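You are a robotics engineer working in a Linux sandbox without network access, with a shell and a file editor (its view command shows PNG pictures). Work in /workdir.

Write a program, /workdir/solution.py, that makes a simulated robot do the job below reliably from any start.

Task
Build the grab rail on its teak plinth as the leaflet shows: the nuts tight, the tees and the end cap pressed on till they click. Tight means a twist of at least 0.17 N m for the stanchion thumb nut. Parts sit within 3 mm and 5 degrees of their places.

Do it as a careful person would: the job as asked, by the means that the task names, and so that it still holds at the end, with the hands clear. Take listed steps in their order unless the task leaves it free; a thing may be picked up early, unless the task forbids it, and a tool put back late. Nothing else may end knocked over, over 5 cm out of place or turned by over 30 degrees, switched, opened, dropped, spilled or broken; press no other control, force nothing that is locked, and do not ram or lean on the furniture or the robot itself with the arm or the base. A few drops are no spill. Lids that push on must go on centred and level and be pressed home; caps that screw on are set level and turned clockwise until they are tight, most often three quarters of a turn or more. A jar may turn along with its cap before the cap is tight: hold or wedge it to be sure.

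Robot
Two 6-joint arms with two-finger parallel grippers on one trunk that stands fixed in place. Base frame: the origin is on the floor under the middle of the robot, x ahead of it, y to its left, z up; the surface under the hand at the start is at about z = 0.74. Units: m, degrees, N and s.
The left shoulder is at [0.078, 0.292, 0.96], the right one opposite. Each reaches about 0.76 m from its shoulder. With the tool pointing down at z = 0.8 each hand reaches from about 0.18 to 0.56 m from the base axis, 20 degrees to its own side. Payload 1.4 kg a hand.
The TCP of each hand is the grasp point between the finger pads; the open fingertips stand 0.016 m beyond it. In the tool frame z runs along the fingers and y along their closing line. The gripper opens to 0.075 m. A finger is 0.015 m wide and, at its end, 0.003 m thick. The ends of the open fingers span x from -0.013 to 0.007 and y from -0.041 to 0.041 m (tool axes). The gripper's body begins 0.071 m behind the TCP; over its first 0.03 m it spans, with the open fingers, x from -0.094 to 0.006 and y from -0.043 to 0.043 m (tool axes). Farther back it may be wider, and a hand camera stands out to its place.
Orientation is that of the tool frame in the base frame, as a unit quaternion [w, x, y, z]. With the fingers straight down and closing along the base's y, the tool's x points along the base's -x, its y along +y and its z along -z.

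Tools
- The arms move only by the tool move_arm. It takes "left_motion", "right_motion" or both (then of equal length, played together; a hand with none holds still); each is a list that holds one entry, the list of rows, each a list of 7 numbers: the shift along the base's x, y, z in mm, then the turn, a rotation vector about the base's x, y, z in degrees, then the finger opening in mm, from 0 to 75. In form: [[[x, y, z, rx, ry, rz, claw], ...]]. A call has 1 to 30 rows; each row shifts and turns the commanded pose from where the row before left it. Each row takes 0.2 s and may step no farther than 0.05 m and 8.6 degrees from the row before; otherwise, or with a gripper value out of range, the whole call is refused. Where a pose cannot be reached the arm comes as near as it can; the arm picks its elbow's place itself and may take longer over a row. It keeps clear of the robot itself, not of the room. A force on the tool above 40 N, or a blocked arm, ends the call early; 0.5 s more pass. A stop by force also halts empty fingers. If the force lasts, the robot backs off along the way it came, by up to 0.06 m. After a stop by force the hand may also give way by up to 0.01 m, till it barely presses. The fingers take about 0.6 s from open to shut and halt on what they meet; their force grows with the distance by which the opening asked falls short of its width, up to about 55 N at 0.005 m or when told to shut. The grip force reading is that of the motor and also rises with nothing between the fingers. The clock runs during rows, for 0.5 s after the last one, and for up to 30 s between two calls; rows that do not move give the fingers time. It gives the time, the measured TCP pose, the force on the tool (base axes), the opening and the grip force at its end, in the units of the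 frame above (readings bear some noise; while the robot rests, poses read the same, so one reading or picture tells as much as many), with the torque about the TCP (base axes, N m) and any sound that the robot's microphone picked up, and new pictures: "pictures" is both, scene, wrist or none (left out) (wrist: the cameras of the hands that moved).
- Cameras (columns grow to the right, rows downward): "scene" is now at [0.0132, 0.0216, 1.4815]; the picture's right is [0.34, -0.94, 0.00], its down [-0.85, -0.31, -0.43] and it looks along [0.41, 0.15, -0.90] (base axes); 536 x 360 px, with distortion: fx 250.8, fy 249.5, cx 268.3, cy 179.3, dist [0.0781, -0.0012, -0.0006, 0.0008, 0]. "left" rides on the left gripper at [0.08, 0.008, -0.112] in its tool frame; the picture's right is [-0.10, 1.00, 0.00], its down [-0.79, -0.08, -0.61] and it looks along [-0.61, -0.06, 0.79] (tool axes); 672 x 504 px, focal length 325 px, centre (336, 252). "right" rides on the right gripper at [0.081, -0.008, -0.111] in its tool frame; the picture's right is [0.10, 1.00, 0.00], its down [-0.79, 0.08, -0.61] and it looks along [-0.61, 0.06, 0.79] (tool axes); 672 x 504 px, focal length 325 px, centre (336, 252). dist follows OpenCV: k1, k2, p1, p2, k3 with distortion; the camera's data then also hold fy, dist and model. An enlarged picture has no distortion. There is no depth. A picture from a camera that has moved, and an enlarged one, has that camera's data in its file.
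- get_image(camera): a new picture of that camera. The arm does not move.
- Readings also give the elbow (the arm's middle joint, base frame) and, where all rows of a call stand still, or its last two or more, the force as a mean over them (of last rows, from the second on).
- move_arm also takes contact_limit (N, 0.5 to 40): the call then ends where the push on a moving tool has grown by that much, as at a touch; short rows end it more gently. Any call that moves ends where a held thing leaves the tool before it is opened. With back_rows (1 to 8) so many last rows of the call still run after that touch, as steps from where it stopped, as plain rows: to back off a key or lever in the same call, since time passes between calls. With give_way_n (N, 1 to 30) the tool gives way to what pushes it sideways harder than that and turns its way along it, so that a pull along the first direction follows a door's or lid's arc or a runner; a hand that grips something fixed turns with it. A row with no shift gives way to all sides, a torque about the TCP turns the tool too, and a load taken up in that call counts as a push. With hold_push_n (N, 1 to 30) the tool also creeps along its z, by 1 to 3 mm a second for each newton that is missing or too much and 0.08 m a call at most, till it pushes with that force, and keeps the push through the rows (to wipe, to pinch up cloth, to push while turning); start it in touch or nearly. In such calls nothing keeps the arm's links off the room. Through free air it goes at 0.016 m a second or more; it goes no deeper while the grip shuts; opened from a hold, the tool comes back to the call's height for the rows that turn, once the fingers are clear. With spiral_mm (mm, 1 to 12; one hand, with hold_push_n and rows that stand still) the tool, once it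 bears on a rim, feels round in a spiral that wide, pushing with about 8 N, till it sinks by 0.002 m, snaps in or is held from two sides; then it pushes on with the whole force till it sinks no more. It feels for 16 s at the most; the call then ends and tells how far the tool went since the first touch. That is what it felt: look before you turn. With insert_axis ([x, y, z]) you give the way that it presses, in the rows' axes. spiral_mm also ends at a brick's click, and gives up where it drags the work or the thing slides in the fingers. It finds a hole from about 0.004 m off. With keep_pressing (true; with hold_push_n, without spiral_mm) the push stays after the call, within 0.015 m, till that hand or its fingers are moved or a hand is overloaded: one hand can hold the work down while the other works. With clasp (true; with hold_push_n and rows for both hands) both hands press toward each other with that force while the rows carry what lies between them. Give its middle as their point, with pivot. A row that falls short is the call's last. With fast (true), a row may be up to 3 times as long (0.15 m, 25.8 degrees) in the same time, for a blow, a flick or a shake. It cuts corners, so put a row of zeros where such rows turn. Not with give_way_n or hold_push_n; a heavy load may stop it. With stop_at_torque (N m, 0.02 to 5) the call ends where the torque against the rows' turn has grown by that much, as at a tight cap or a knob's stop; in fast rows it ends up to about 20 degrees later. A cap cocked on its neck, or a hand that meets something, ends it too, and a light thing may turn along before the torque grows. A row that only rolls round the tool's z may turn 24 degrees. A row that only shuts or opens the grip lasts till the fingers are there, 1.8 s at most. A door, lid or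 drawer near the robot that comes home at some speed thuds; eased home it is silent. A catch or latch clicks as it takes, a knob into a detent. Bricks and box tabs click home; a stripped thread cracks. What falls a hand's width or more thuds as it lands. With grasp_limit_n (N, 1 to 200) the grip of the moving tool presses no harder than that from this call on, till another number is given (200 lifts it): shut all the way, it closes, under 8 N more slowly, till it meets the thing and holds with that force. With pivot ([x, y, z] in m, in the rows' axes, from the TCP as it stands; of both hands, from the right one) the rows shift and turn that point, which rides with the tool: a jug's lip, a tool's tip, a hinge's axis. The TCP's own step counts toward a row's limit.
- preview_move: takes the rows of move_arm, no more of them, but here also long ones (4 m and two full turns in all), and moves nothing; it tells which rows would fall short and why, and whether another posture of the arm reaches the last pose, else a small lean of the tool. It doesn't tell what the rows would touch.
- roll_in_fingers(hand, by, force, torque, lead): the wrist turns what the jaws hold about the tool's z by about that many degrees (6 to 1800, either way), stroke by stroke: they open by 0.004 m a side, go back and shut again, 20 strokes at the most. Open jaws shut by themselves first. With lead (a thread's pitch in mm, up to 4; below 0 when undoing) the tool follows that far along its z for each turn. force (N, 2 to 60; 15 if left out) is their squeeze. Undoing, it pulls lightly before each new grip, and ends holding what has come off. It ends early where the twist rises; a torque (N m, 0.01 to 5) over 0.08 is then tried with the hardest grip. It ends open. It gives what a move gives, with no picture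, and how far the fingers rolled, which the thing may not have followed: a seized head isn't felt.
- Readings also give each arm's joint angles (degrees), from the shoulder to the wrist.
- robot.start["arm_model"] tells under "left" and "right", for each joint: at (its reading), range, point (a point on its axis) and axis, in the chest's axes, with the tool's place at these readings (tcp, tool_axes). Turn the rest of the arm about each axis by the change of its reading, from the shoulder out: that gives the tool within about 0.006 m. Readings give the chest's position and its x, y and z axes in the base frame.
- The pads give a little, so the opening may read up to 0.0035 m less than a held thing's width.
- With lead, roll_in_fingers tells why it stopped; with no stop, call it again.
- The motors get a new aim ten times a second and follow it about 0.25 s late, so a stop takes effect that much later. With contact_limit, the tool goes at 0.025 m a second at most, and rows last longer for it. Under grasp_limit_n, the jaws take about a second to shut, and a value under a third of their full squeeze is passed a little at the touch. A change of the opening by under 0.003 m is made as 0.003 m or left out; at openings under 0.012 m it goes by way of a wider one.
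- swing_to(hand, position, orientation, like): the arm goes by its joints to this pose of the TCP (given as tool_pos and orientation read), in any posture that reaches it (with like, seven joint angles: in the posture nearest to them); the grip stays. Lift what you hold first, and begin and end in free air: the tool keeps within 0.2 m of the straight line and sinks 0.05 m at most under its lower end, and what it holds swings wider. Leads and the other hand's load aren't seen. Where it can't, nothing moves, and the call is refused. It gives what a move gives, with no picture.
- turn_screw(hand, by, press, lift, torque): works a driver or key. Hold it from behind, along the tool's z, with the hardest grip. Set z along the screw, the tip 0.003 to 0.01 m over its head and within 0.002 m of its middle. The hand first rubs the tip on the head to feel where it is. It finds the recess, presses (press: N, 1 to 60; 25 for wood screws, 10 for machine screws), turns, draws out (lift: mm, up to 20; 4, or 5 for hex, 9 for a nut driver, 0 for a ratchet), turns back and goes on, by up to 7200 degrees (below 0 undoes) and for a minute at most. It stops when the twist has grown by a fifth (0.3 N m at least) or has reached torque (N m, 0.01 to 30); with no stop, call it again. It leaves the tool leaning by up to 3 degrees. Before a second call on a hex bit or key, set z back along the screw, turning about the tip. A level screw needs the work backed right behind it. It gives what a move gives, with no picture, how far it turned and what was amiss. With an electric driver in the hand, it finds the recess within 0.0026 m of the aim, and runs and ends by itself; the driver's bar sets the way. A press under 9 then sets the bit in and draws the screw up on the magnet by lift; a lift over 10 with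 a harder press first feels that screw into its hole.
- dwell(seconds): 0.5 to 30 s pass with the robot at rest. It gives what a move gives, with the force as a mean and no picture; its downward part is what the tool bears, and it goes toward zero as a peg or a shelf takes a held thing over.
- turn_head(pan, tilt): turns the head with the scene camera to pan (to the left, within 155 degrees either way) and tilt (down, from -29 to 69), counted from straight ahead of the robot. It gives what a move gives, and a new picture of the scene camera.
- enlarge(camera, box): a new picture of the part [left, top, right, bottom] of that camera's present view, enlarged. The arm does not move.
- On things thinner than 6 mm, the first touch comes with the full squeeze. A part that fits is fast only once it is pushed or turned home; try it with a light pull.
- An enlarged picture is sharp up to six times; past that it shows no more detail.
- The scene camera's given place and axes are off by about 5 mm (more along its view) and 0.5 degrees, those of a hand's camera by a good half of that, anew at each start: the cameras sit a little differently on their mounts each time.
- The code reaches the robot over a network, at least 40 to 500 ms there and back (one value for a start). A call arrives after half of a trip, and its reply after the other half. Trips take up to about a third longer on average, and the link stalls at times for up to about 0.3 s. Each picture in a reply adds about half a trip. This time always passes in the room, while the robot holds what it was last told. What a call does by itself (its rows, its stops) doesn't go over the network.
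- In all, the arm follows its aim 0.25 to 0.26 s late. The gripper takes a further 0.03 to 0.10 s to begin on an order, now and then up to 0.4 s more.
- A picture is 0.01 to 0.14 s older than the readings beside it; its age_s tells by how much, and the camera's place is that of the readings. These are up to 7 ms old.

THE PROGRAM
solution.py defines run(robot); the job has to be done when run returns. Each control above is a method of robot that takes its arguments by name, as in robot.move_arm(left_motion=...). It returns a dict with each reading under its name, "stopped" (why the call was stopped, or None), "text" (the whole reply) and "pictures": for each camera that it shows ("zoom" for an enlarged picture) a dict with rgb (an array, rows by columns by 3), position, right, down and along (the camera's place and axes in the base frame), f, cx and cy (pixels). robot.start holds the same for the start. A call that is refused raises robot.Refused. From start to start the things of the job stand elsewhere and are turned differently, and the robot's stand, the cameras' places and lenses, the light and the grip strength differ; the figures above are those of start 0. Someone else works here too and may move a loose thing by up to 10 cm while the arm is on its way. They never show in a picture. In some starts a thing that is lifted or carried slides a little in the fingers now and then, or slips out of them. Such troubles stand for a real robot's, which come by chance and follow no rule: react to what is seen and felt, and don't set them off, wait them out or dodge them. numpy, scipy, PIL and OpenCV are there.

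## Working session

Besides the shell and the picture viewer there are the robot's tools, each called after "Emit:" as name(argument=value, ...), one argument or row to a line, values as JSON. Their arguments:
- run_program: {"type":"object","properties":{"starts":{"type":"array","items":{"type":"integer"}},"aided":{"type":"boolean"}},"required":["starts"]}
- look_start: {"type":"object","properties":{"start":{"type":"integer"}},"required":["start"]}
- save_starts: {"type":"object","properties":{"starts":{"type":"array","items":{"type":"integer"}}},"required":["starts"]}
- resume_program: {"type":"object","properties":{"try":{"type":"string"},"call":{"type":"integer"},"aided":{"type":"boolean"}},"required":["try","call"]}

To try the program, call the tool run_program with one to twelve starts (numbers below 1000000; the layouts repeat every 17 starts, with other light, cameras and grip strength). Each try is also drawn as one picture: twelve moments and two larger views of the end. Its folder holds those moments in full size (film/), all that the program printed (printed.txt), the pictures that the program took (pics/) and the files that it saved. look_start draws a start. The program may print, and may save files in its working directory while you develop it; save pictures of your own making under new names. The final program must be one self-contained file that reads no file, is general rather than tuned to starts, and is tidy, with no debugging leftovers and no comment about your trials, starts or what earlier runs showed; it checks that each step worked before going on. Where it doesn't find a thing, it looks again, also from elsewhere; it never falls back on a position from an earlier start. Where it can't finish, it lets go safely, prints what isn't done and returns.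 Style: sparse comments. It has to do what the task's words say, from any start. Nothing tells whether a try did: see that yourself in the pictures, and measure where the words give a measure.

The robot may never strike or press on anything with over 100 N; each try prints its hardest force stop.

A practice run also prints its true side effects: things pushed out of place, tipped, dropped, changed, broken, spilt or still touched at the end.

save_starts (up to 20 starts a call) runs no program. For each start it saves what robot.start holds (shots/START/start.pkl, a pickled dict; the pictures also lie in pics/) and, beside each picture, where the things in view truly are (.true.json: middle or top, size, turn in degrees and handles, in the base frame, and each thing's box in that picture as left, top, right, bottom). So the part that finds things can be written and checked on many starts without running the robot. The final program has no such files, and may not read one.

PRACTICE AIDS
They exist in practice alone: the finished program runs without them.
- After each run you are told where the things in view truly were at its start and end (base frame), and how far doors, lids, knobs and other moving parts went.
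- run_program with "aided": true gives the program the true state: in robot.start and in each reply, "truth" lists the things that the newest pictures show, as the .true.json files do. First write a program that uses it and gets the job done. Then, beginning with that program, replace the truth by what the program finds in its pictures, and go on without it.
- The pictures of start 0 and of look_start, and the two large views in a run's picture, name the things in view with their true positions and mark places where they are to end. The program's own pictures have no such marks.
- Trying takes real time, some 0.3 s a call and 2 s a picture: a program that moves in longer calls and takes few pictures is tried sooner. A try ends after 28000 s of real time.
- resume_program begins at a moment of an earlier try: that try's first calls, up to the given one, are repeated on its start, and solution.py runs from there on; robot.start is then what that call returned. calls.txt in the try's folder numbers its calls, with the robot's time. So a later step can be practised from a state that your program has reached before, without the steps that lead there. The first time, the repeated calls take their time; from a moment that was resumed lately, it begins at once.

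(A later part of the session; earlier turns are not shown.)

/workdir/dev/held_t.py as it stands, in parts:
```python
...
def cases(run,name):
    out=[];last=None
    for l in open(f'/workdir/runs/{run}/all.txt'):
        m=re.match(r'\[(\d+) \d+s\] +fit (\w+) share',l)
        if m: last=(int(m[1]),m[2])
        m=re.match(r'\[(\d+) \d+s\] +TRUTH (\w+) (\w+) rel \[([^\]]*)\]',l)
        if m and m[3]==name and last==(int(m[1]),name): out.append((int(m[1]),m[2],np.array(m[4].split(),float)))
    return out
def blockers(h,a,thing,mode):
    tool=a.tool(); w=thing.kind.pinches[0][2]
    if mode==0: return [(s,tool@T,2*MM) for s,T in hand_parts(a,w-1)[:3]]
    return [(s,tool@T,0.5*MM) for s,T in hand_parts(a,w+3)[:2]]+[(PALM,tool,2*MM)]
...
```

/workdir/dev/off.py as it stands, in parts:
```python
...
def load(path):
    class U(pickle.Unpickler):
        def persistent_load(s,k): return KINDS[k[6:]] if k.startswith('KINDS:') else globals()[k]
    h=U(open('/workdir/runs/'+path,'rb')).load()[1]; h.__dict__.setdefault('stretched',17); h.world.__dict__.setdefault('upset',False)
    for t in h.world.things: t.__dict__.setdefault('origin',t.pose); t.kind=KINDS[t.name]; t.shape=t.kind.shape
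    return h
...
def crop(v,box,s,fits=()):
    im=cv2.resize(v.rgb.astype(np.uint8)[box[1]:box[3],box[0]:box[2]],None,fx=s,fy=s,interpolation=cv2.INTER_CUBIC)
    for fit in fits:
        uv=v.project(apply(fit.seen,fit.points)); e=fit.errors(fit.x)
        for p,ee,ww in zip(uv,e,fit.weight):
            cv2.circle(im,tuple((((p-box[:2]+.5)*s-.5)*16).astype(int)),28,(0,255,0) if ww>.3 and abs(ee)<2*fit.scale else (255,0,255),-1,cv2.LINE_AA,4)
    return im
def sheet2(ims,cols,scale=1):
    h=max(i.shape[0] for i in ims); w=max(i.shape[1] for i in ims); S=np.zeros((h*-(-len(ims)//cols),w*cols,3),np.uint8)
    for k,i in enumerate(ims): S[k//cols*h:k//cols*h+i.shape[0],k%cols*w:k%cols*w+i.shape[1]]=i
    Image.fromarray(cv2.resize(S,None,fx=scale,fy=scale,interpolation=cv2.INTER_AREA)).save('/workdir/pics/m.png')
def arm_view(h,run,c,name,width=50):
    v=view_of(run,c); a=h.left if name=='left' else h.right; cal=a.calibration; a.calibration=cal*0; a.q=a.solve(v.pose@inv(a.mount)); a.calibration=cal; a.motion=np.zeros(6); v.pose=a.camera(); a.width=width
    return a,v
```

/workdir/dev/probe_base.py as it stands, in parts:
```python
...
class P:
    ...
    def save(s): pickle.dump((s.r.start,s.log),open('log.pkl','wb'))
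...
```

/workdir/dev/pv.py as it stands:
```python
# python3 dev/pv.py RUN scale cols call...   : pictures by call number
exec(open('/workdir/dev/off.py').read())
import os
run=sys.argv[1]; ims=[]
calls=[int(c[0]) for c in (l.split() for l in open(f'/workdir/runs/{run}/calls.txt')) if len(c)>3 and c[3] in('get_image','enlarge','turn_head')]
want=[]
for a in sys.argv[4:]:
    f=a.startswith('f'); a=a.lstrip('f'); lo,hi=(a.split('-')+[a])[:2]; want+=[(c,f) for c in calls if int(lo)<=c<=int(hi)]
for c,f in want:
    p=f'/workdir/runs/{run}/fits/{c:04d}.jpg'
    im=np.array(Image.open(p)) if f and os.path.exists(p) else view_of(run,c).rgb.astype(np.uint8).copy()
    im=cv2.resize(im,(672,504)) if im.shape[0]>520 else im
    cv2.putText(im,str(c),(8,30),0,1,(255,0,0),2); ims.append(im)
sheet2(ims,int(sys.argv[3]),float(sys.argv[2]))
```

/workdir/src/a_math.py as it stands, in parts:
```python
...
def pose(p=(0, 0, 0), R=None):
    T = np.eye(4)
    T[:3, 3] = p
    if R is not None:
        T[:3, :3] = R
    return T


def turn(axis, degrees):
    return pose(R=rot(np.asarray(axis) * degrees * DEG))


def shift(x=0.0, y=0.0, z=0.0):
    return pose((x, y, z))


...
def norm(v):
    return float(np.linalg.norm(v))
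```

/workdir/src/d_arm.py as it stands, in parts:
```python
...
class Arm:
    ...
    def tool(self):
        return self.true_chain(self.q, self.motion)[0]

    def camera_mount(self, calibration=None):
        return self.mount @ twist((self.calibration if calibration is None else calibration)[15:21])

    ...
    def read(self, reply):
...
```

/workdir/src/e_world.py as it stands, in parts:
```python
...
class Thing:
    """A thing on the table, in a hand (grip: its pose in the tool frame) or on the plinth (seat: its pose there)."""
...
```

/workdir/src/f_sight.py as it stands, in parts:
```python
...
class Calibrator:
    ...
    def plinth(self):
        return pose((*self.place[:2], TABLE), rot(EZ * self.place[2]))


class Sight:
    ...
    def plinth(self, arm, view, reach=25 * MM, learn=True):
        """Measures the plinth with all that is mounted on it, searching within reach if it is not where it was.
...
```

View /workdir/pics/m.png

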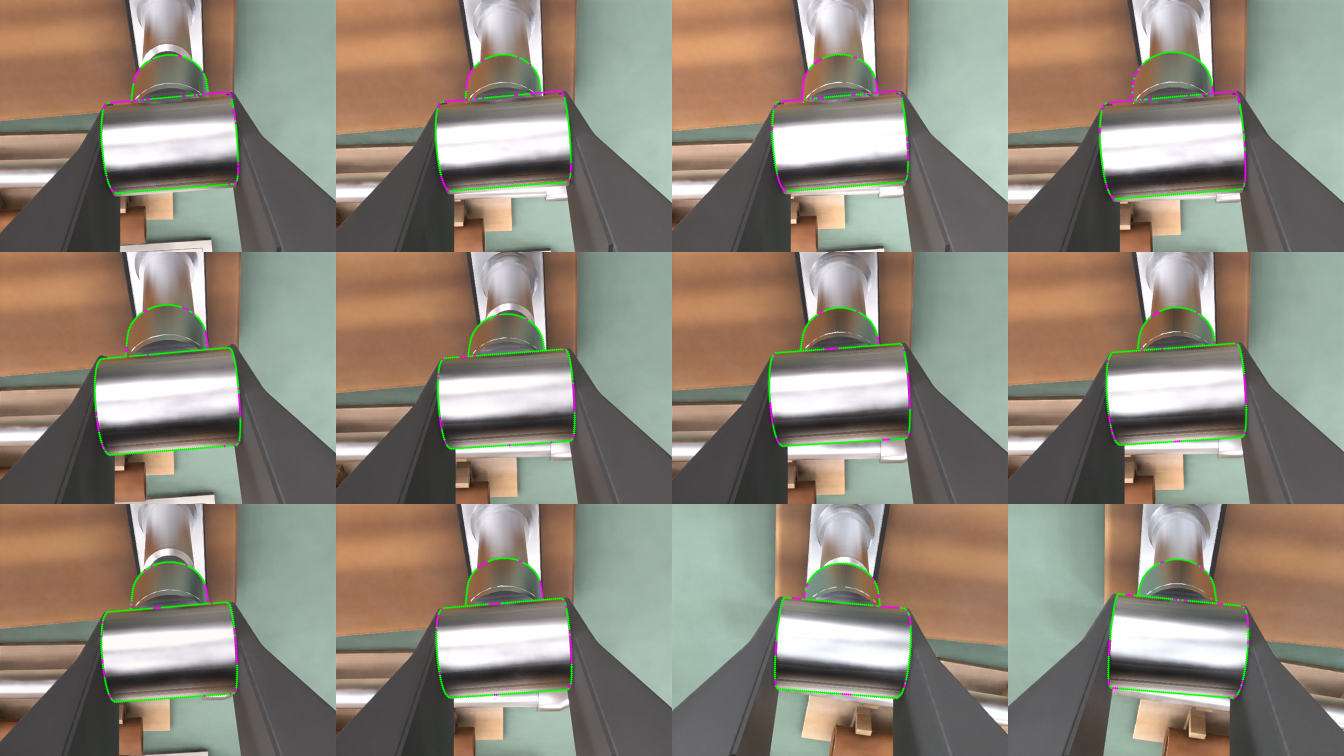

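```bash
cd /workdir; cat > dev/held_t2.py <<'E'
import sys; __name__='x'
exec(open('/workdir/dev/held_t.py').read())
kind=sys.argv[1]; ims=[]
for run in sys.argv[2:]:
    h=load(run+'/ck_11.pkl'); cs=cases(run,kind)
    for c,name,rel in cs[::max(1,len(cs)//4)][:4]:
        t=Thing(kind,FLAT); a,v=arm_view(h,run,c,name,39); tool=a.tool()
        seat=turn(EX,90) if kind=='cap' else FLAT
        R=tool[:3,:3].T@(h.world.plinth.pose@seat)[:3,:3]; R=rot(np.cross(R[:,2],np.cross(EY,np.cross(R[:,2],EY))/norm(np.cross(R[:,2],EY))))@R
        p,_,_,(x,z)=t.kind.pinches[0]; nominal=np.array([x,0,z])*MM-R@np.array(p)*MM
        frame=tool@shift(z=6*MM); sp=np.array([3*MM,1.5*MM,1.5*MM,.7*DEG,1*DEG,.5*DEG])
        def fit(pos,mode,reaches=(3,1.5,.8,.4)):
            grip=pose(pos,R); f=Fit(v,frame,[(t.shape,inv(frame)@tool@grip)],sp,reaches,blockers(h,a,t,mode))
            return f.share,f.count,(inv(tool)@f.pose@inv(frame)@tool@grip)[:3,3]/MM,f
        best=max((fit(nominal+np.array([dx,0,dz])*MM,1,(6,4,2.5,1.5,.8,.4)) for dx in(-4,0,4) for dz in(-3,2)),key=lambda r:r[1]*r[0])[2]*MM
        ray=best-a.camera_mount()[:3,3]; ray/=norm(ray)
        print(run,c,name,rel,nominal/MM)
        for mode in (0,1):
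            res=[fit(best+ray*d*MM,mode) for d in (-8,-4,0,4,8,12)]
            print('   ',mode,' '.join('%.2f/%3.0f(%4.1f,%4.1f)'%(s,n,g[0],g[2]) for s,n,g,_ in res))
        ims.append(crop(v,(0,0,*v.size),1,[max(res,key=lambda r:r[0])[3]]))
sheet2(ims[:16],4,.5)
E
python3 dev/held_t2.py nut 063_start205 063_start201 063_start203; cp pics/m.png pics/m1.png; python3 dev/held_t2.py cap 063_start205 063_start201 063_start203 063_start207
```

```text
063_start205 135 left [-0.5  0.5 -3.7] [ 0.7 -0.  17.5]
    0 0.89/140(-0.4,22.6) 0.88/138(-0.6,22.9) 0.83/129(-0.9,23.3) 0.74/115(-1.7,24.2) 0.82/127(-2.1,24.8) 0.48/ 74(-7.2,31.6)
    1 0.72/178(-0.6,22.8) 0.71/175(-0.8,23.1) 0.68/166(-1.3,23.8) 0.74/181(-1.8,24.4) 0.74/181(-2.2,24.9) 0.47/110(-6.1,30.1)
063_start205 204 left [-1.4 -0.3 -2.2] [ 3.7  0.  16.7]
    0 0.75/111( 3.8,19.5) 0.77/111( 3.2,20.5) 0.79/114( 2.7,21.2) 0.79/112( 2.1,22.0) 0.70/ 98( 0.6,24.3) 0.55/ 77(-0.6,26.1)
    1 0.64/146( 3.5,19.9) 0.64/146( 3.1,20.6) 0.65/148( 2.8,21.0) 0.67/151( 1.8,22.5) 0.52/115( 0.2,24.9) 0.54/118(-1.1,26.7)
063_start205 213 left [-1.2 -0.9 -3.3] [ 3.8 -0.  16.7]
    0 0.85/125( 3.5,20.2) 0.88/128( 3.0,20.9) 0.90/131( 2.7,21.3) 0.91/130( 2.2,22.0) 0.78/112( 0.7,24.2) 0.44/ 62(-3.8,30.5)
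    1 0.70/162( 3.3,20.3) 0.71/163( 2.9,20.9) 0.73/168( 2.6,21.4) 0.76/174( 2.2,22.1) 0.60/135( 0.7,24.3) 0.52/116(-1.2,27.0)
063_start205 324 right [ 0.   0.5 -1.7] [ 1.4 -0.  17.4]
    0 0.88/137( 1.5,20.3) 0.92/142( 1.3,20.6) 0.90/139( 1.1,20.9) 0.91/140( 0.9,21.2) 0.93/143( 0.7,21.5) 0.34/ 51(-3.7,31.0)
    1 0.68/169( 1.4,20.4) 0.71/175( 1.2,20.8) 0.70/171( 1.0,21.1) 0.72/176( 0.8,21.4) 0.72/175( 0.6,21.8) 0.40/ 93(-2.7,29.1)
063_start201 196 left [-0.3 -0.2 -1.9] [-0.1 -0.  17.5]
    0 0.85/135(-0.5,20.6) 0.80/127(-0.9,21.0) 0.81/127(-1.2,21.4) 0.83/132(-1.7,21.9) 0.79/124(-2.1,22.4) 0.51/ 79(-7.2,28.7)
    1 0.72/178(-0.8,20.9) 0.74/184(-1.0,21.2) 0.74/184(-1.3,21.5) 0.74/184(-1.6,21.9) 0.58/140(-4.7,25.6) 0.52/123(-5.9,27.1)
063_start201 202 left [-0.3  0.7 -2. ] [ 0.   0.  17.5]
    0 0.82/132(-0.0,20.0) 0.84/136(-0.3,20.4) 0.84/135(-0.6,20.7) 0.85/135(-1.2,21.5) 0.77/121(-2.0,22.4) 0.44/ 68(-7.6,29.3)
    1 0.72/182(-0.2,20.3) 0.72/182(-0.4,20.5) 0.73/185(-0.9,21.1) 0.67/167(-1.3,21.6) 0.59/146(-3.3,24.0) 0.50/120(-5.9,27.1)
063_start201 266 left [ 0.3  0.3 -1.8] [ 1.4  0.  17.4]
    0 0.85/132( 1.7,21.4) 0.88/136( 1.5,21.8) 0.87/133( 1.1,22.2) 0.87/134( 0.8,22.6) 0.83/128( 0.6,22.9) 0.41/ 61(-3.2,30.8)
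    1 0.69/170( 1.5,21.7) 0.72/177( 1.2,22.2) 0.71/174( 0.9,22.5) 0.72/175( 0.8,22.7) 0.70/170( 0.6,23.0) 0.42/ 98(-2.2,29.3)
063_start201 368 right [-1.1 -1.5 -0.9] [ 1.4  0.  17.4]
    0 0.69/108( 1.7,20.9) 0.69/108( 1.5,21.2) 0.70/109( 1.3,21.5) 0.70/107( 1.1,21.8) 0.43/ 65(-1.4,26.8) 0.35/ 53(-3.9,31.8)
    1 0.61/150( 1.5,21.3) 0.63/153( 1.3,21.6) 0.62/151( 1.1,21.8) 0.62/152( 1.0,22.0) 0.44/102(-1.1,26.3) 0.34/ 75(-2.6,29.2)
063_start203 141 left [ 2.   0.2 -2.7] [ 2.3  0.  17.2]
    0 0.91/136( 1.5,21.6) 0.91/134( 1.0,22.4) 0.89/131( 0.7,22.8) 0.84/125( 0.4,23.3) 0.76/112(-0.5,24.4) 0.33/ 48(-3.9,31.3)
    1 0.71/168( 1.1,22.3) 0.72/171( 0.8,22.6) 0.74/173( 0.6,23.0) 0.73/172( 0.1,23.6) 0.58/134(-1.5,25.8) 0.44/101(-2.5,28.1)
063_start203 147 left [ 1.5  1.1 -2.3] [ 2.3 -0.  17.2]
    0 0.94/143( 1.6,21.7) 0.94/142( 1.2,22.1) 0.93/142( 1.0,22.5) 0.89/135( 0.7,22.9) 0.85/126( 0.0,23.8) 0.68/102(-1.5,25.8)
    1 0.72/175( 1.3,22.1) 0.74/177( 1.1,22.4) 0.72/174( 0.9,22.6) 0.69/166( 0.6,23.0) 0.69/163(-0.1,24.0) 0.55/129(-2.0,26.7)
063_start203 211 left [ 0.2  1.1 -2.4] [ 0.8  0.  17.5]
    0 0.94/148(-0.1,22.1) 0.94/148(-0.2,22.2) 0.93/146(-0.4,22.5) 0.93/145(-0.6,22.7) 0.91/141(-0.8,22.9) 0.39/ 60(-6.8,30.7)
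    1 0.74/184(-0.2,22.2) 0.74/183(-0.3,22.4) 0.74/182(-0.5,22.6) 0.74/182(-0.6,22.8) 0.74/183(-0.8,23.0) 0.53/126(-4.6,27.9)
063_start203 217 left [-0.1  0.8 -2. ] [ 0.7  0.  17.5]
    0 0.91/144( 0.2,21.6) 0.92/145( 0.1,21.8) 0.91/143(-0.2,22.0) 0.91/143(-0.3,22.3) 0.90/142(-0.6,22.5) 0.40/ 61(-6.3,30.0)
    1 0.74/184( 0.1,21.7) 0.74/184(-0.1,21.9) 0.74/185(-0.2,22.1) 0.75/186(-0.4,22.4) 0.73/181(-0.6,22.6) 0.57/134(-4.4,27.4)
063_start205 823 right [ 0.2 -1.6 -1.6] [ 3.4  0.  17.9]
    0 0.71/ 82( 3.0,18.1) 0.72/ 81( 2.8,18.3) 0.77/ 86( 2.5,19.0) 0.67/ 72( 1.8,20.4) 0.66/ 71( 1.6,20.6) 0.40/ 43(-2.7,29.9)
    1 0.66/136( 2.6,18.7) 0.71/146( 2.5,19.0) 0.67/136( 2.2,19.6) 0.62/127( 1.9,20.4) 0.64/130( 1.7,20.6) 0.36/ 69(-2.8,29.6)
063_start205 876 right [-0.4 -1.2 -1.6] [ 3.7 -0.  17.7]
    0 0.65/ 81( 5.7,16.8) 0.75/ 91( 5.3,17.4) 0.76/ 90( 4.9,18.1) 0.69/ 79( 4.3,19.6) 0.68/ 77( 4.2,19.7) 0.47/ 50( 0.4,28.3)
    1 0.68/140( 5.0,17.8) 0.69/142( 4.8,18.1) 0.65/134( 4.7,18.6) 0.63/128( 4.3,19.6) 0.63/127( 4.1,19.8) 0.36/ 70( 0.5,27.5)
063_start205 929 right [-0.1 -1.6 -1. ] [ 3.6 -0.  17.8]
    0 0.73/ 89( 5.3,17.5) 0.75/ 91( 5.1,17.8) 0.76/ 91( 4.8,18.2) 0.69/ 79( 4.2,19.8) 0.68/ 78( 4.1,20.0) 0.44/ 47( 0.2,28.6)
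    1 0.68/140( 4.9,18.1) 0.71/147( 4.7,18.4) 0.67/139( 4.6,18.8) 0.62/126( 4.2,19.8) 0.63/129( 4.0,20.1) 0.34/ 65( 0.3,28.0)
063_start205 982 right [-0.5 -1.3 -1.3] [ 3.6 -0.  17.8]
    0 0.74/ 93( 6.6,17.3) 0.75/ 93( 6.5,17.5) 0.70/ 86( 6.2,18.3) 0.70/ 83( 5.7,19.4) 0.46/ 53( 3.2,25.2) 0.41/ 46( 1.4,28.9)
    1 0.67/140( 6.3,17.7) 0.69/144( 6.2,18.0) 0.67/138( 6.1,18.5) 0.64/132( 5.8,19.3) 0.61/125( 5.7,19.5) 0.32/ 62( 1.4,28.5)
063_start201 768 right [-2.5 -0.8 -2.1] [-5.7 -0.  17.7]
    0 0.94/113(-6.6,17.3) 0.94/113(-6.6,17.4) 0.94/113(-6.7,17.5) 0.94/112(-6.8,17.6) 0.94/112(-6.9,17.7) 0.24/ 26(-12.2,27.5)
    1 0.77/145(-6.6,17.3) 0.78/146(-6.6,17.4) 0.78/146(-6.7,17.5) 0.77/144(-6.7,17.5) 0.78/145(-6.8,17.6) 0.31/ 54(-11.8,27.0)
063_start201 771 right [-1.4 -1.5 -1.6] [-5.7 -0.  17.7]
    0 0.96/115(-6.7,17.3) 0.95/115(-6.7,17.4) 0.96/115(-6.8,17.5) 0.96/115(-6.9,17.6) 0.95/114(-7.0,17.7) 0.14/ 16(-13.1,27.2)
    1 0.79/148(-6.7,17.4) 0.79/149(-6.7,17.4) 0.80/150(-6.8,17.5) 0.79/149(-6.9,17.6) 0.80/150(-7.0,17.7) 0.30/ 52(-12.0,27.1)
063_start201 774 right [-1.2 -0.9 -1.8] [-5.6 -0.  17.7]
    0 0.91/110(-6.5,17.4) 0.91/109(-6.5,17.5) 0.91/109(-6.6,17.6) 0.91/110(-6.7,17.7) 0.91/109(-6.8,17.7) 0.26/ 29(-11.9,27.6)
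    1 0.76/144(-6.5,17.4) 0.76/144(-6.5,17.5) 0.76/143(-6.6,17.6) 0.76/144(-6.7,17.6) 0.76/144(-6.8,17.7) 0.29/ 51(-11.8,27.4)
063_start203 690 right [-0.4 -0.9 -1.4] [ 3.6 -0.  17.7]
    0 0.70/ 85( 5.1,18.6) 0.72/ 86( 4.7,19.0) 0.70/ 81( 3.9,20.9) 0.68/ 78( 3.7,21.1) 0.47/ 52( 0.8,27.2) 0.45/ 49(-0.8,30.5)
    1 0.65/134( 4.6,19.3) 0.68/141( 4.4,19.6) 0.65/132( 3.9,20.8) 0.61/124( 3.7,21.1) 0.60/122( 3.6,21.3) 0.32/ 61(-0.9,30.1)
063_start203 693 right [-0.2 -1.3 -2.4] [ 3.5  0.  17.8]
    0 0.39/ 51( 7.7,15.8) 0.51/ 61( 4.6,19.1) 0.56/ 67( 4.3,19.7) 0.46/ 53( 3.6,21.2) 0.45/ 51( 3.4,21.4) 0.24/ 27(-0.6,29.7)
    1 0.34/ 72( 6.9,16.8) 0.60/124( 4.3,19.7) 0.57/117( 4.1,20.2) 0.51/106( 3.7,21.1) 0.51/105( 3.5,21.3) 0.22/ 43(-0.9,29.7)
063_start203 696 right [ 0.4 -1.  -2. ] [ 3.4  0.  17.8]
    0 0.71/ 87( 4.7,19.0) 0.73/ 88( 4.6,19.2) 0.77/ 91( 4.2,19.8) 0.69/ 79( 3.6,21.2) 0.68/ 77( 3.4,21.4) 0.43/ 48(-0.9,30.0)
    1 0.66/138( 4.4,19.4) 0.73/151( 4.2,19.7) 0.70/146( 4.0,20.2) 0.64/131( 3.6,21.1) 0.63/129( 3.5,21.3) 0.32/ 62(-1.1,29.8)
063_start207 697 right [ 3.3 -2.  -1.5] [-5.6 -0.  17.8]
    0 0.47/ 66(-3.0,10.7) 0.84/101(-5.9,16.5) 0.84/100(-6.0,16.6) 0.84/101(-6.2,16.7) 0.50/ 57(-9.8,23.7) 0.42/ 48(-10.7,25.3)
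    1 0.74/139(-5.9,16.4) 0.72/137(-6.0,16.5) 0.72/137(-6.0,16.6) 0.73/137(-6.2,16.7) 0.72/135(-6.3,16.8) 0.31/ 55(-10.8,25.3)
063_start207 700 right [ 2.3 -2.2 -1.2] [-5.6 -0.  17.7]
    0 0.50/ 71(-2.3, 9.4) 0.79/ 94(-6.0,16.5) 0.78/ 93(-6.1,16.7) 0.78/ 93(-6.3,16.8) 0.49/ 55(-9.9,23.8) 0.41/ 46(-10.8,25.4)
    1 0.69/131(-6.0,16.5) 0.70/131(-6.1,16.6) 0.68/128(-6.2,16.7) 0.69/129(-6.3,16.7) 0.69/130(-6.4,16.8) 0.31/ 55(-11.0,25.4)
063_start207 703 right [ 2.1 -2.2 -1. ] [-5.6 -0.  17.8]
    0 0.47/ 65(-3.3,11.4) 0.71/ 85(-5.9,16.5) 0.71/ 85(-6.0,16.6) 0.70/ 83(-6.2,16.8) 0.50/ 57(-9.9,24.0) 0.41/ 46(-10.8,25.5)
    1 0.45/ 86(-4.5,13.8) 0.66/124(-6.0,16.6) 0.66/125(-6.1,16.7) 0.67/124(-6.2,16.8) 0.66/123(-6.3,16.9) 0.30/ 52(-11.2,25.9)
063_start207 706 right [ 2.8 -1.9 -1.3] [-5.6 -0.  17.7]
    0 0.50/ 70(-2.9,10.5) 0.77/ 92(-6.0,16.5) 0.77/ 91(-6.2,16.6) 0.76/ 91(-6.3,16.8) 0.48/ 55(-9.9,23.7) 0.40/ 45(-10.8,25.3)
    1 0.68/128(-6.0,16.5) 0.67/127(-6.1,16.5) 0.67/126(-6.2,16.6) 0.67/126(-6.3,16.7) 0.67/125(-6.4,16.8) 0.31/ 54(-11.2,25.7)
```

View /workdir/pics/m.png

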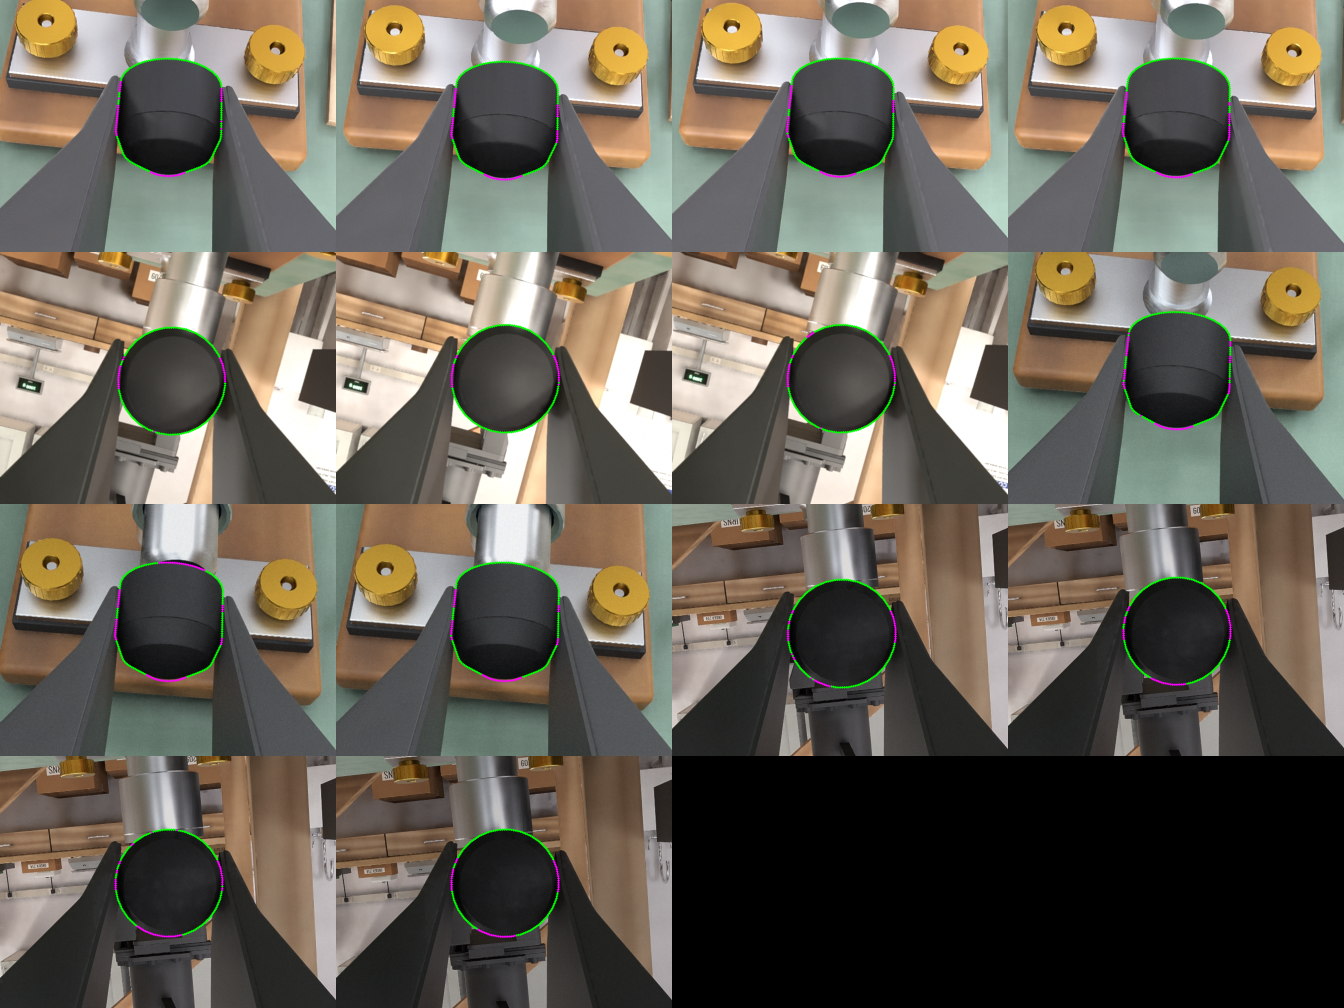

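View /workdir/pics/m1.png

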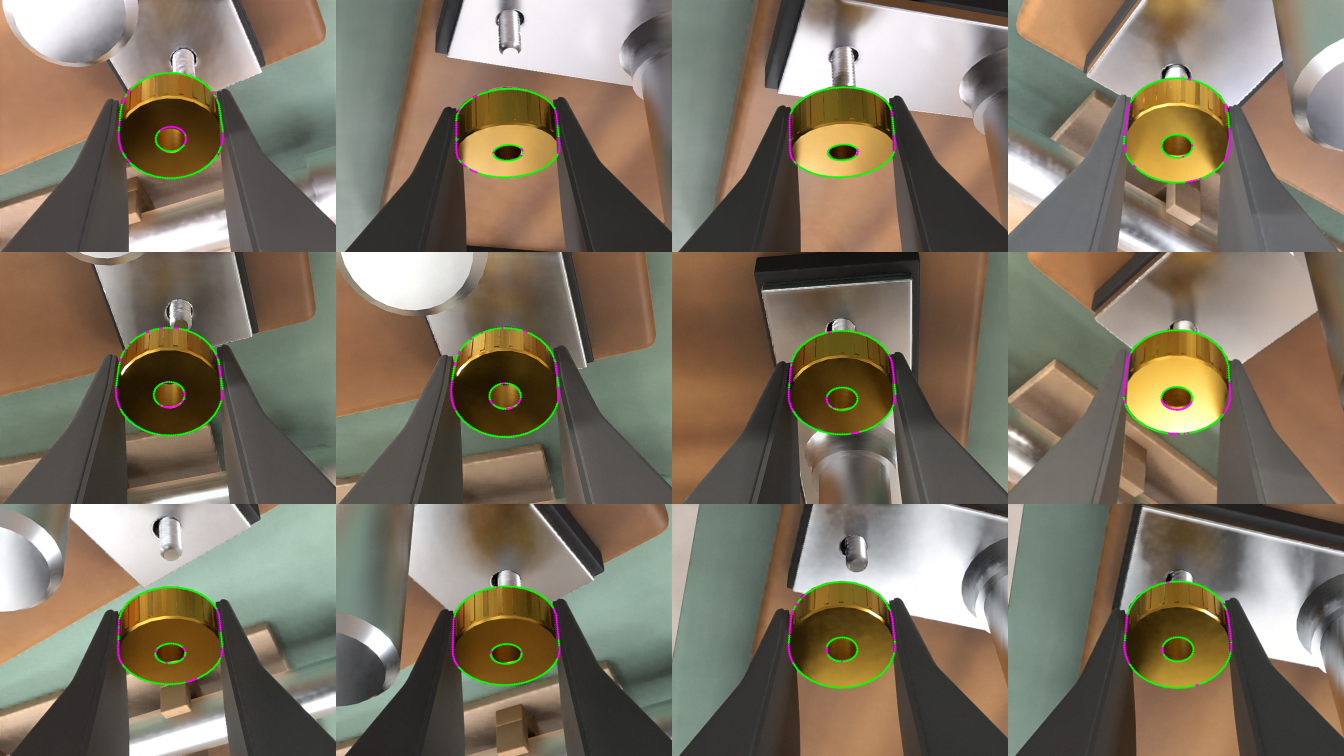

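```bash
cd /workdir; s(){ awk -v a=$2 -v b=$3 '{n=substr($1,2)+0; if(n>=a&&n<=b) print}' runs/$1/all.txt | awk '/   fit /{c++; if(c>3) next} !/   fit /{c=0} {print}' | cut -c1-200; }; s 063_start201 42 54; echo; s 063_start204 420 432; echo; s 063_start205 286 295; python3 dev/pv.py 063_start201 0.5 4 f44-54; cp pics/m.png pics/m1.png;  python3 dev/pv.py 063_start205 0.5 4 f288-295; cp pics/m.png pics/m2.png; python3 -c "
from PIL import Image
a,b=Image.open('pics/m1.png'),Image.open('pics/m2.png'); c=Image.new('RGB',(a.width,a.height+b.height)); c.paste(a,(0,0)); c.paste(b,(0,a.height)); c.save('pics/m.png')"
```

```text
[42 84s]    fit pad share 0.97 n 162 [0.1 0.3 0.4] [ 0.   0.1 -0.2]
[42 84s]    fit pad share 0.97 n 162 [0.1 0.3 0.4] [0.  0.1 1.8]
[42 84s]    fit pad share 0.97 n 162 [ 2.1 -0.7  0.4] [ 0.   0.1 -0.2]
[42 84s]    ways pad [0.97]
[43 88s]    run 1 [-0.7 -0.5 -0.5] [-11. -22.  13.  21.  -3.  -8.]
[44 88s]    fit pad share 0.43 n 88 [ 0.1  0.6 -0.1] [0. 0. 2.]
[44 88s]    fit pad share 0.43 n 88 [ 0.  -0.4 -0.1] [ 0.  0. -0.]
[44 88s]    fit pad share 0.14 n 28 [0.  0.6 0. ] [-0.   0.   0.6]
[44 88s]    ways pad [0.43]
[45 90s]    run 2 [-1.1  0.5 -0.5] [ 12.  -0. -19. -11.  -2.  -9.]
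[46 90s]    fit pad share 0.44 n 89 [ 0.2  0.2 -0.3] [ 0.  0. -0.]
[46 90s]    fit pad share 0.45 n 93 [-0.1  0.5 -0.3] [0.  0.  2.1]
[46 90s]    fit pad share 0.42 n 85 [-0.5 -0.1 -0.3] [ 0.  0. -0.]
[46 90s]    ways pad [0.45]
[47 93s]    run 3 [ 0.2  0.2 -0.3] [  3.   1.  -8. -19.   2.  14.]
[48 93s]    fit pad share 0.47 n 97 [-0.4 -0.1  0.1] [-0. -0.  0.]
[48 93s]    fit pad share 0.47 n 97 [-0.4 -1.   0.1] [-0. -0. -2.]
[48 93s]    fit pad share 0.44 n 89 [0.6 0.3 0.2] [-0. -0.  0.]
[48 93s]    ways pad [0.47]
[49 96s]    run 4 [-1.7 -0.5 -0. ] [ -8.  11. -24.   7.  -5. -11.]
[50 98s] pick pad [ 1.1 -0.3  0.3] [0.9 0.5 2.7] [ -6.9  28.8 126.1  25.5  87.6 -10.4]
[54 103s]    fit plinth share 0.78 n 105 [-1.  -0.4 -0.4] [ 0.1 -0.  -0.1]
[54 103s]    fit pad share 0.48 n 83 [ 2.1 -0.1  0.1] [-0.1  0.3 -0.2]
[54 103s]    fit pad share 0.45 n 76 [ 0.7 -0.1 -0.3] [-0.1 -0.2 -0.2]
[54 103s] TROUBLE lay Missing the pad is not in the fingers as it should be @ lay>enter>_m>measure 

[421 837s] stroke 19 2096 tq 0.14 w 23.9 0 ('42.0', 134.0)
[423 846s] REPLY move_arm stopped in row 14 (right hand): the torque grew by the amount asked; the commanded pose is now the measured one @ 
[423 846s] stroke 20 2176 tq 0.00 w 23.6 1 ('42.0', 53.0)
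[428 850s]    fit plinth share 0.59 n 318 [-2.3  0.1  0.8] [0.1 0.3 0. ]
[428 850s]    fit plinth share 0.59 n 319 [-0.3  1.2  0.8] [0.1 0.3 0. ]
[429 850s]    fit nut share 0.65 n 144 [-0.1 -1.2  0.5] [-0.4 -0.5  0. ]
[429 850s] nut seat [ -49.9 -101.2   35.4]
[429 850s] CHECKPOINT 10 429
[432 861s]    fit tee share 0.67 n 153 [-1.4  0.2 -1.1] [-0.1  0.6 -0.6]
[432 861s]    fit tee share 0.61 n 138 [0.7 0.6 0.4] [ 0.1 -0.1  3.4]
[432 861s]    fit tee share 0.29 n 68 [-0.3  0.7 -1. ] [-0.  -0.   0.8]
[432 861s]    ways tee [0.67, 0.2]
[432 861s] TROUBLE set_tee Failed the left arm cannot reach @ set_tee>bring>fetch>pick>run_up 

[286 547s]    fit plinth share 0.72 n 428 [0.8 0.4 1.3] [-0.6 -0.3 -0. ]
[287 547s]    fit nut share 0.61 n 137 [0.6 0.2 1.8] [-0.1  0.4  0. ]
[287 547s]    fit nut share 0.60 n 135 [ 0.8  0.3 -0.9] [-0.2  0.3 -0. ]
[287 547s] nut seat [-49.4 100.2  36.8]
[287 547s] CHECKPOINT 8 287
[291 561s]    fit nut share 0.79 n 136 [-0.2  1.9  3.4] [ 0.  0. -0.]
[291 561s]    fit nut share 0.09 n 15 [ 0.6 -0.8  0. ] [-0.  0.  0.]
[291 561s]    fit share 0.82 n 138 [-0.3  2.2  4. ] [-0.1  0.   0. ]
[291 561s]    ways nut [0.82]
[293 563s]    fit nut share 0.80 n 142 [ 0.1 -0.1  0.3] [ 0.  0. -0.]
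[293 563s]    fit nut share 0.80 n 142 [1.2 2.9 0.3] [ 0.  0. -0.]
[293 563s]    fit share 0.83 n 145 [0.  0.1 0.6] [-0.1 -0.   0. ]
[293 563s]    ways nut [0.83]
[294 566s]    run 1 [-0.   0.5 -1.1] [ -7. -34.  34.  17.  40. -13.]
[295 566s]    fit nut share 0.00 n 0 [0. 0. 0.] [0. 0. 0.]
[295 566s]    fit nut share 0.00 n 0 [0. 0. 0.] [0. 0. 0.]
[295 566s]    fit share 0.00 n 0 [0. 0. 0.] [0. 0. 0.]
[295 566s]    ways nut [0.0]
[295 566s] TROUBLE fasten Missing the nut is not where it was @ fasten>set_nut>bring>fetch>pick 
```

View /workdir/pics/m.png

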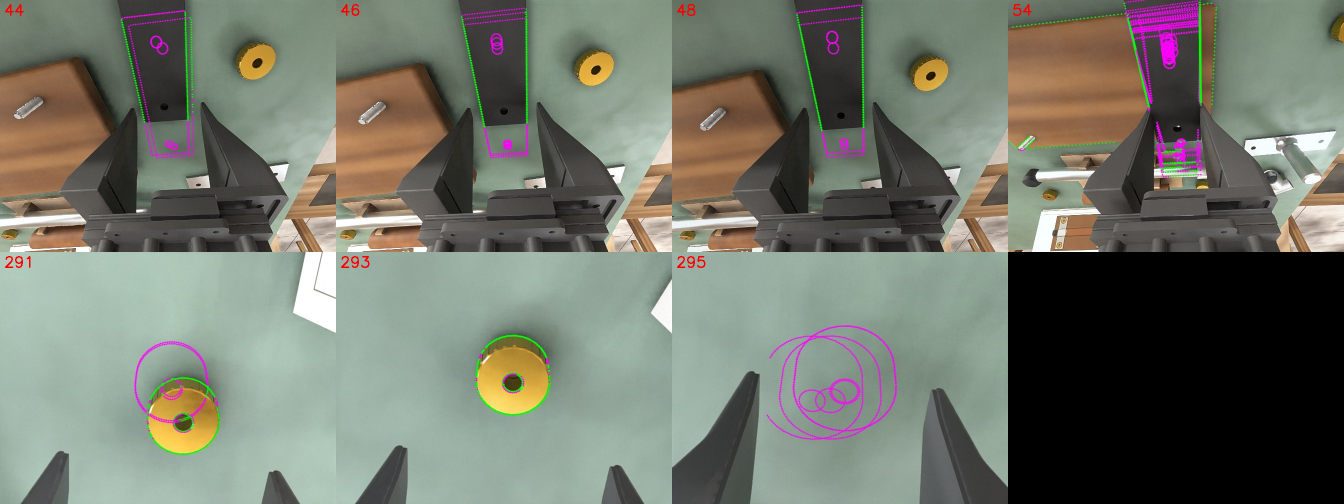

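```bash
cd /workdir; s(){ awk -v a=$2 -v b=$3 '{n=substr($1,2)+0; if(n>=a&&n<=b) print}' runs/$1/all.txt | grep -v '   fit ' | cut -c1-200; }; s 063_start201 422 432; echo; s 063_start202 380 390; echo; s 063_start200 696 706; echo; grep -h 'pick again' runs/063*/notes.txt | cut -c1-100; echo;  s 063_start204 672 722
```

```text
[423 908s] nut seat [ 50.  -99.4  37. ]
[423 908s] CHECKPOINT 9 423
[426 918s]    ringed 0.021
[426 918s]    ways nut [np.float64(0.87), np.float64(0.49), np.float64(0.32)]
[428 920s]    ringed 0.016
[428 920s]    ways nut [np.float64(0.87), np.float64(0.48), np.float64(0.23)]
[429 925s]    run 1 [-0.7 -0.7 -1.9] [   8. -135. -248.  242.  -45.   28.]
[430 925s]    ringed 0.019
[430 925s]    ways nut [np.float64(0.9)]
[431 927s] pick nut [2.8 0.1 3.2] [0.9 0.8 0.1] [28.2 66.7 51.7 34.5 94.2  7.1]
[432 930s]    run 2 [4.  1.  1.9] [  -9.  -78. -191.   83.   -1.   -8.]
[432 930s] pick again [4.  1.  1.9] [-6.8 -2.9  1.7]
[432 930s] TROUBLE fasten Failed the fingers do not get round the nut @ fasten>set_nut>bring>fetch>pick 

[380 765s]    run 1 [-0.1 -1.9 -5.1] [  -5. -105.  106.   89.  -83.  -24.]
[385 771s]    ways nut [0.87]
[386 774s]    run 1 [ 2.2 -1.3 -2. ] [  -8. -143. -243.  174.  -51.   30.]
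[387 774s]    ways nut [0.8]
[388 777s]    run 2 [-0.2 -0.1 -1.9] [  3. -67. -93.  79. -15.  16.]
[389 778s] pick nut [ 0.3 -2.1  0.9] [-4.9 -0.2  1.4] [14.3 62.4 60.5 40.3 92.2  1.8]
[390 781s]    run 3 [3.4 1.6 1.6] [ 13. -32. -91.   8. -23.   4.]
[390 781s] pick again [3.4 1.6 1.6] [-1.8 -0.1  1.2]
[390 781s] TROUBLE fasten Failed the fingers do not get round the nut @ fasten>set_nut>bring>fetch>pick 

[698 1202s] CHECKPOINT 12 698
[701 1215s]    ways tube [0.88]
[702 1220s]    run 1 [-0.8  0.6 -1.4] [ -9. -32.   9.  15. -27.   0.]
[703 1220s]    ways tube [0.91]
[704 1224s]    run 2 [-0.9 -0.4 -1.9] [-14. -36.   4.  -4.  -3.  -2.]
[705 1226s] pick tube [-0.2 -0.   8.3] [-2.6  1.4  8.9] [ 25.9  30.6 113.2  30.9  80.8 -66. ]
[706 1228s]    run 3 [-0.1  0.   8.5] [-26. 116.  54. 170. -60. -51.]
[706 1228s] pick again [-0.1  0.   8.5] [-0.3  1.2  8.2]
[706 1228s] TROUBLE thread_tube Failed the fingers do not get round the tube @ thread_tube>start_tube>bring>fetch>pick 

[243 432s] pick again [-0.  -0.2 -0.6] [0.8 1.4 1.9]
[622 1083s] pick again [-3.3 -1.2  0.2] [-3.3 -2.5  4.5]
[706 1228s] pick again [-0.1  0.   8.5] [-0.3  1.2  8.2]
[778 1348s] pick again [ 0.9  1.1 -0.2] [-5.2 -5.6  0.2]
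[258 525s] pick again [-0.1  0.6  0.3] [-6.9  0.8 -0.2]
[432 930s] pick again [4.  1.  1.9] [-6.8 -2.9  1.7]
[537 1175s] pick again [ 1.4 -0.3  1.4] [-0.4  0.5  0.8]
[563 1230s] pick again [0.9 0.2 0.9] [ 0.2 -0.1  1.4]
[690 1492s] pick again [2.7 1.2 1.6] [-6.3 -5.3  1.6]
[72 124s] pick again [-0.  -0.7  0.6] [-1.6  0.6  1. ]
[95 156s] pick again [-1.  -0.7  1.2] [-1.2  0.3  1.2]
[146 244s] pick again [-0.4 -1.5 -0.7] [-2.3  0.1  1. ]
[234 430s] pick again [ 1.7 -0.1  0. ] [-9.7 -1.2  0.2]
[376 759s] pick again [ 1.4  1.7 -0.3] [-9.2 -3.   0. ]
[390 781s] pick again [3.4 1.6 1.6] [-1.8 -0.1  1.2]
[512 1046s] pick again [-2.   0.9 -0.6] [-7.1  0.1  1.5]
[581 1185s] pick again [ 0.7 -0.9  1.2] [-1.8  2.3  1.1]
[607 1228s] pick again [-0.1  0.3  3.9] [-3.5  1.7  0.6]
[698 1408s] pick again [0.5 0.6 2.6] [-0.7  0.8  1.4]
[742 1489s] pick again [ 0.9  0.3 -0.2] [2.6 0.6 2.4]
[114 192s] pick again [-0.5  1.   0.3] [-0.3 -1.   1.1]
[136 230s] pick again [-1.3 -0.6  0.6] [-6.7  0.3  1.3]
[310 614s] pick again [ 0.8 -0.6  0.2] [-6.6 -0.8  1.5]
[374 773s] pick again [-1.6 -0.  -1.2] [ 2.2 -0.6  0.6]
[519 1070s] pick again [-1.1 -0.8 -1.9] [-3.   0.5  1.8]
[547 1119s] pick again [ 1.   1.2 -0.5] [-4.2  4.3  1.8]
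[577 1187s] pick again [ 0.  -0.2  0.6] [-3.4 -1.1  0.5]
[295 539s] pick again [-0.6  0.3 -1. ] [-0.3 -1.1  1.4]
[361 698s] pick again [ 0.4  0.7 -0.9] [-0.4 -1.6  1.7]
[455 902s] pick again [-0.2 -0.1 -0.1] [1.  0.1 0.4]
[509 992s] pick again [-0.5  1.1  0.9] [-2.5  2.1  1.7]
[199 368s] pick again [ 0.5  0.6 -0.1] [-9.1  2.1  0.9]
[388 766s] pick again [-0.5  0.2 -0.6] [-6.4 -3.   1.3]
[468 954s] pick again [ 1.  -1.5  1.3] [-6.9 -1.8  1.5]
[482 982s] pick again [ 0.9 -0.1  1.1] [ 3.2 -1.6 -1.1]
[497 1018s] pick again [-1.  -0.3 -2.7] [1.5 0.6 1.4]
[706 1386s] pick again [ 0.7 -0.1  1.1] [0.2 0.7 1.1]
[818 1565s] pick again [-1.6 -0.3 -1.1] [-4.   0.2  2.7]
[431 747s] pick again [-0.5 -0.1 -0.1] [-8.5 -4.8  1.4]
[646 1184s] pick again [ 0.6 -0.6  1.1] [ 3.7  1.5 -0.4]
[298 576s] pick again [0.2 0.9 0.1] [ 0.8 -0.5  1.7]
[469 951s] pick again [ 0.5 -0.6 -0.2] [-3.9 -0.3  3. ]
[520 1044s] pick again [-0.5 -0.1 -0.7] [-3.8 -1.5  1.5]
[533 1071s] pick again [-0.3 -1.3 -0.7] [-5.  -0.8  1. ]
[678 1351s] pick again [1.  0.4 0.2] [-6.3 -4.5  1.7]
[692 1378s] pick again [-0.9 -0.2 -0.4] [ 1.  -0.3 -1.4]

[672 1273s] shove 217 231.2 [ 1.9 14.1 -3.1  3.1 -0.2 -0.6] [6.5 3.5 0.9] [-1.  -1.7  1.8]
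[673 1274s] shove 213 228.1 [ 2.4 14.3 -2.8  3.2 -0.2 -0.7] [2.5 3.3 1.8] [-1.4 -1.2  2.2]
[674 1276s] shove 210 225.0 [ 2.  14.3 -2.6  3.4 -0.3 -0.6] [0.3 5.2 2.2] [-0.8 -1.3  2.2]
[675 1278s] shove 207 222.1 [ 2.4 14.5 -2.6  3.2 -0.3 -0.7] [2.3 3.7 2.4] [-0.7 -1.8  0.8]
[676 1280s] shove 204 219.2 [ 2.4 14.5 -2.   3.2 -0.3 -0.8] [3.2 4.3 1.5] [-1.2 -1.9  2.1]
[677 1282s] shove 201 216.6 [ 2.2 14.8 -1.8  3.2 -0.3 -0.8] [0.6 4.7 1.8] [-1.1 -0.4  1.3]
[678 1283s] shove 199 214.5 [ 2.1 15.3 -1.7  3.3 -0.3 -0.8] [3.2 4.6 1.9] [-2.1 -1.7  1.5]
[679 1285s] shove 197 213.1 [ 2.3 15.9 -1.5  3.3 -0.3 -0.8] [2.  4.3 1.9] [-1.1 -1.3  2. ]
[680 1286s] shove 217 217.3 [ 0.7  0.5 -1.3  0.5 -0.1  0.2] [ 0.7 -2.3  1.5] [-1.  -0.5  2.9]
[685 1300s] shove 200 209.6 [ 1.7  9.6 -4.9  1.8 -0.2 -0.7] [0.9 5.1 1.8] [0.6 1.1 1.5]
[686 1302s] shove 192 204.8 [ 1.7 12.7 -4.1  2.7 -0.2 -0.8] [0.7 4.6 1.3] [0.4 1.7 1.9]
[687 1304s] shove 187 200.2 [ 1.9 12.8 -3.6  2.9 -0.3 -1.1] [1.  4.  0.8] [-0.4  1.1  2.5]
[688 1306s] shove 182 196.4 [ 1.5 13.6 -3.3  3.  -0.3 -0.9] [0.6 3.7 1. ] [-0.1  1.6  2. ]
[689 1308s] shove 178 193.6 [ 1.5 14.6 -2.8  3.2 -0.3 -0.9] [-1.   4.2  0.5] [1.3 2.4 1.9]
[690 1309s] shove 176 189.3 [ 1.5 13.  -2.1  3.3 -0.3 -0.9] [-1.9  3.7  0.3] [1.2 1.7 2.4]
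[691 1311s] shove 171 183.0 [ 1.5 11.1 -1.6  2.8 -0.3 -1. ] [-1.5  3.  -0.1] [0.  1.6 1.4]
[692 1313s] shove 165 176.5 [ 1.8 10.9 -0.7  2.8 -0.3 -1.2] [-3.6  3.2 -0.1] [0.1 1.3 1.7]
[693 1315s] shove 159 174.9 [ 2.5 15.6 -0.4  3.1 -0.3 -1.3] [-2.5  4.5 -0.4] [0.  0.8 1.2]
[694 1316s] shove 179 179.3 [ 1.2  0.4 -0.1  0.4 -0.1 -0.3] [ 0.5 -0.7 -0.8] [-0.7  1.6  1.4]
[696 1324s] shove 162 175.0 [ 1.4 12.9 -1.1  2.6 -0.3 -1. ] [-0.4  6.7  3. ] [0.8 1.2 1. ]
[697 1325s] shove 157 174.8 [ 2.2 17.  -0.9  3.3 -0.3 -1.2] [0.5 4.7 2.6] [0.2 1.5 2. ]
[698 1326s] shove 177 177.9 [ 0.4  0.6 -1.6  0.3 -0.1 -0.3] [ 2.7 -1.2  1.5] [0.2 1.9 1.9]
[700 1334s] shove 160 174.5 [ 2.1 13.8 -2.4  2.3 -0.3 -1.4] [2.  5.6 3.4] [-0.3  0.2  1. ]
[701 1336s] shove 156 174.1 [ 2.1 16.9 -1.9  3.2 -0.3 -1.4] [ 0.3  6.1 -0.1] [-0.1  1.2 -0.2]
[702 1337s] shove 176 177.5 [ 1.1  0.6 -2.4  0.5 -0.1 -0.5] [ 0.6 -0.1  2.5] [1.1 1.  1.1]
[704 1344s] shove 159 174.4 [ 1.9 14.3 -2.4  2.5 -0.3 -1.4] [-0.1  5.8  2. ] [0.7 0.6 1.2]
[705 1346s] shove 156 173.8 [ 2.2 16.7 -2.   3.  -0.3 -1.4] [-1.5  7.  -0.7] [0.4 0.9 0.4]
[706 1347s] shove 176 177.3 [ 1.1  0.5 -2.3  0.4 -0.1 -0.7] [-1.4 -1.   1.5] [0.  0.6 0.7]
[708 1355s] shove 159 173.7 [ 2.  13.7 -2.7  2.1 -0.2 -1.5] [1.4 5.8 2.2] [0.5 0.5 1.1]
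[709 1357s] shove 156 173.5 [ 2.  17.1 -2.   3.3 -0.3 -1.6] [ 1.9  5.9 -0.3] [-0.3  0.3  0.3]
[710 1358s] shove 176 176.5 [ 0.9  0.4 -3.1  1.  -0.2 -1. ] [-0.6 -1.2  1.1] [0.9 0.9 0.7]
[712 1365s] shove 159 173.1 [ 2.2 13.8 -2.4  2.3 -0.3 -1.6] [-0.2  6.5  0.9] [-0.1  0.3  0.5]
[713 1367s] shove 155 172.9 [ 2.4 17.  -2.3  3.  -0.3 -1.6] [1.1 6.4 0.7] [0.5 1.4 0.9]
[714 1368s] shove 175 176.7 [ 1.   1.2 -2.8  0.4 -0.1 -0.9] [ 0.6 -0.6  0.5] [0.8 0.8 0.9]
[716 1376s] shove 158 172.8 [ 2.1 14.1 -3.3  2.2 -0.3 -1.6] [-5.   6.1  1.5] [-0.9  1.   1.1]
[717 1378s] shove 155 172.5 [ 2.1 17.  -2.7  3.  -0.3 -1.6] [-0.3  6.6  0.9] [0.5 0.3 0.5]
[717 1378s] TROUBLE thread_tube Failed the tube does not go through @ thread_tube 
```

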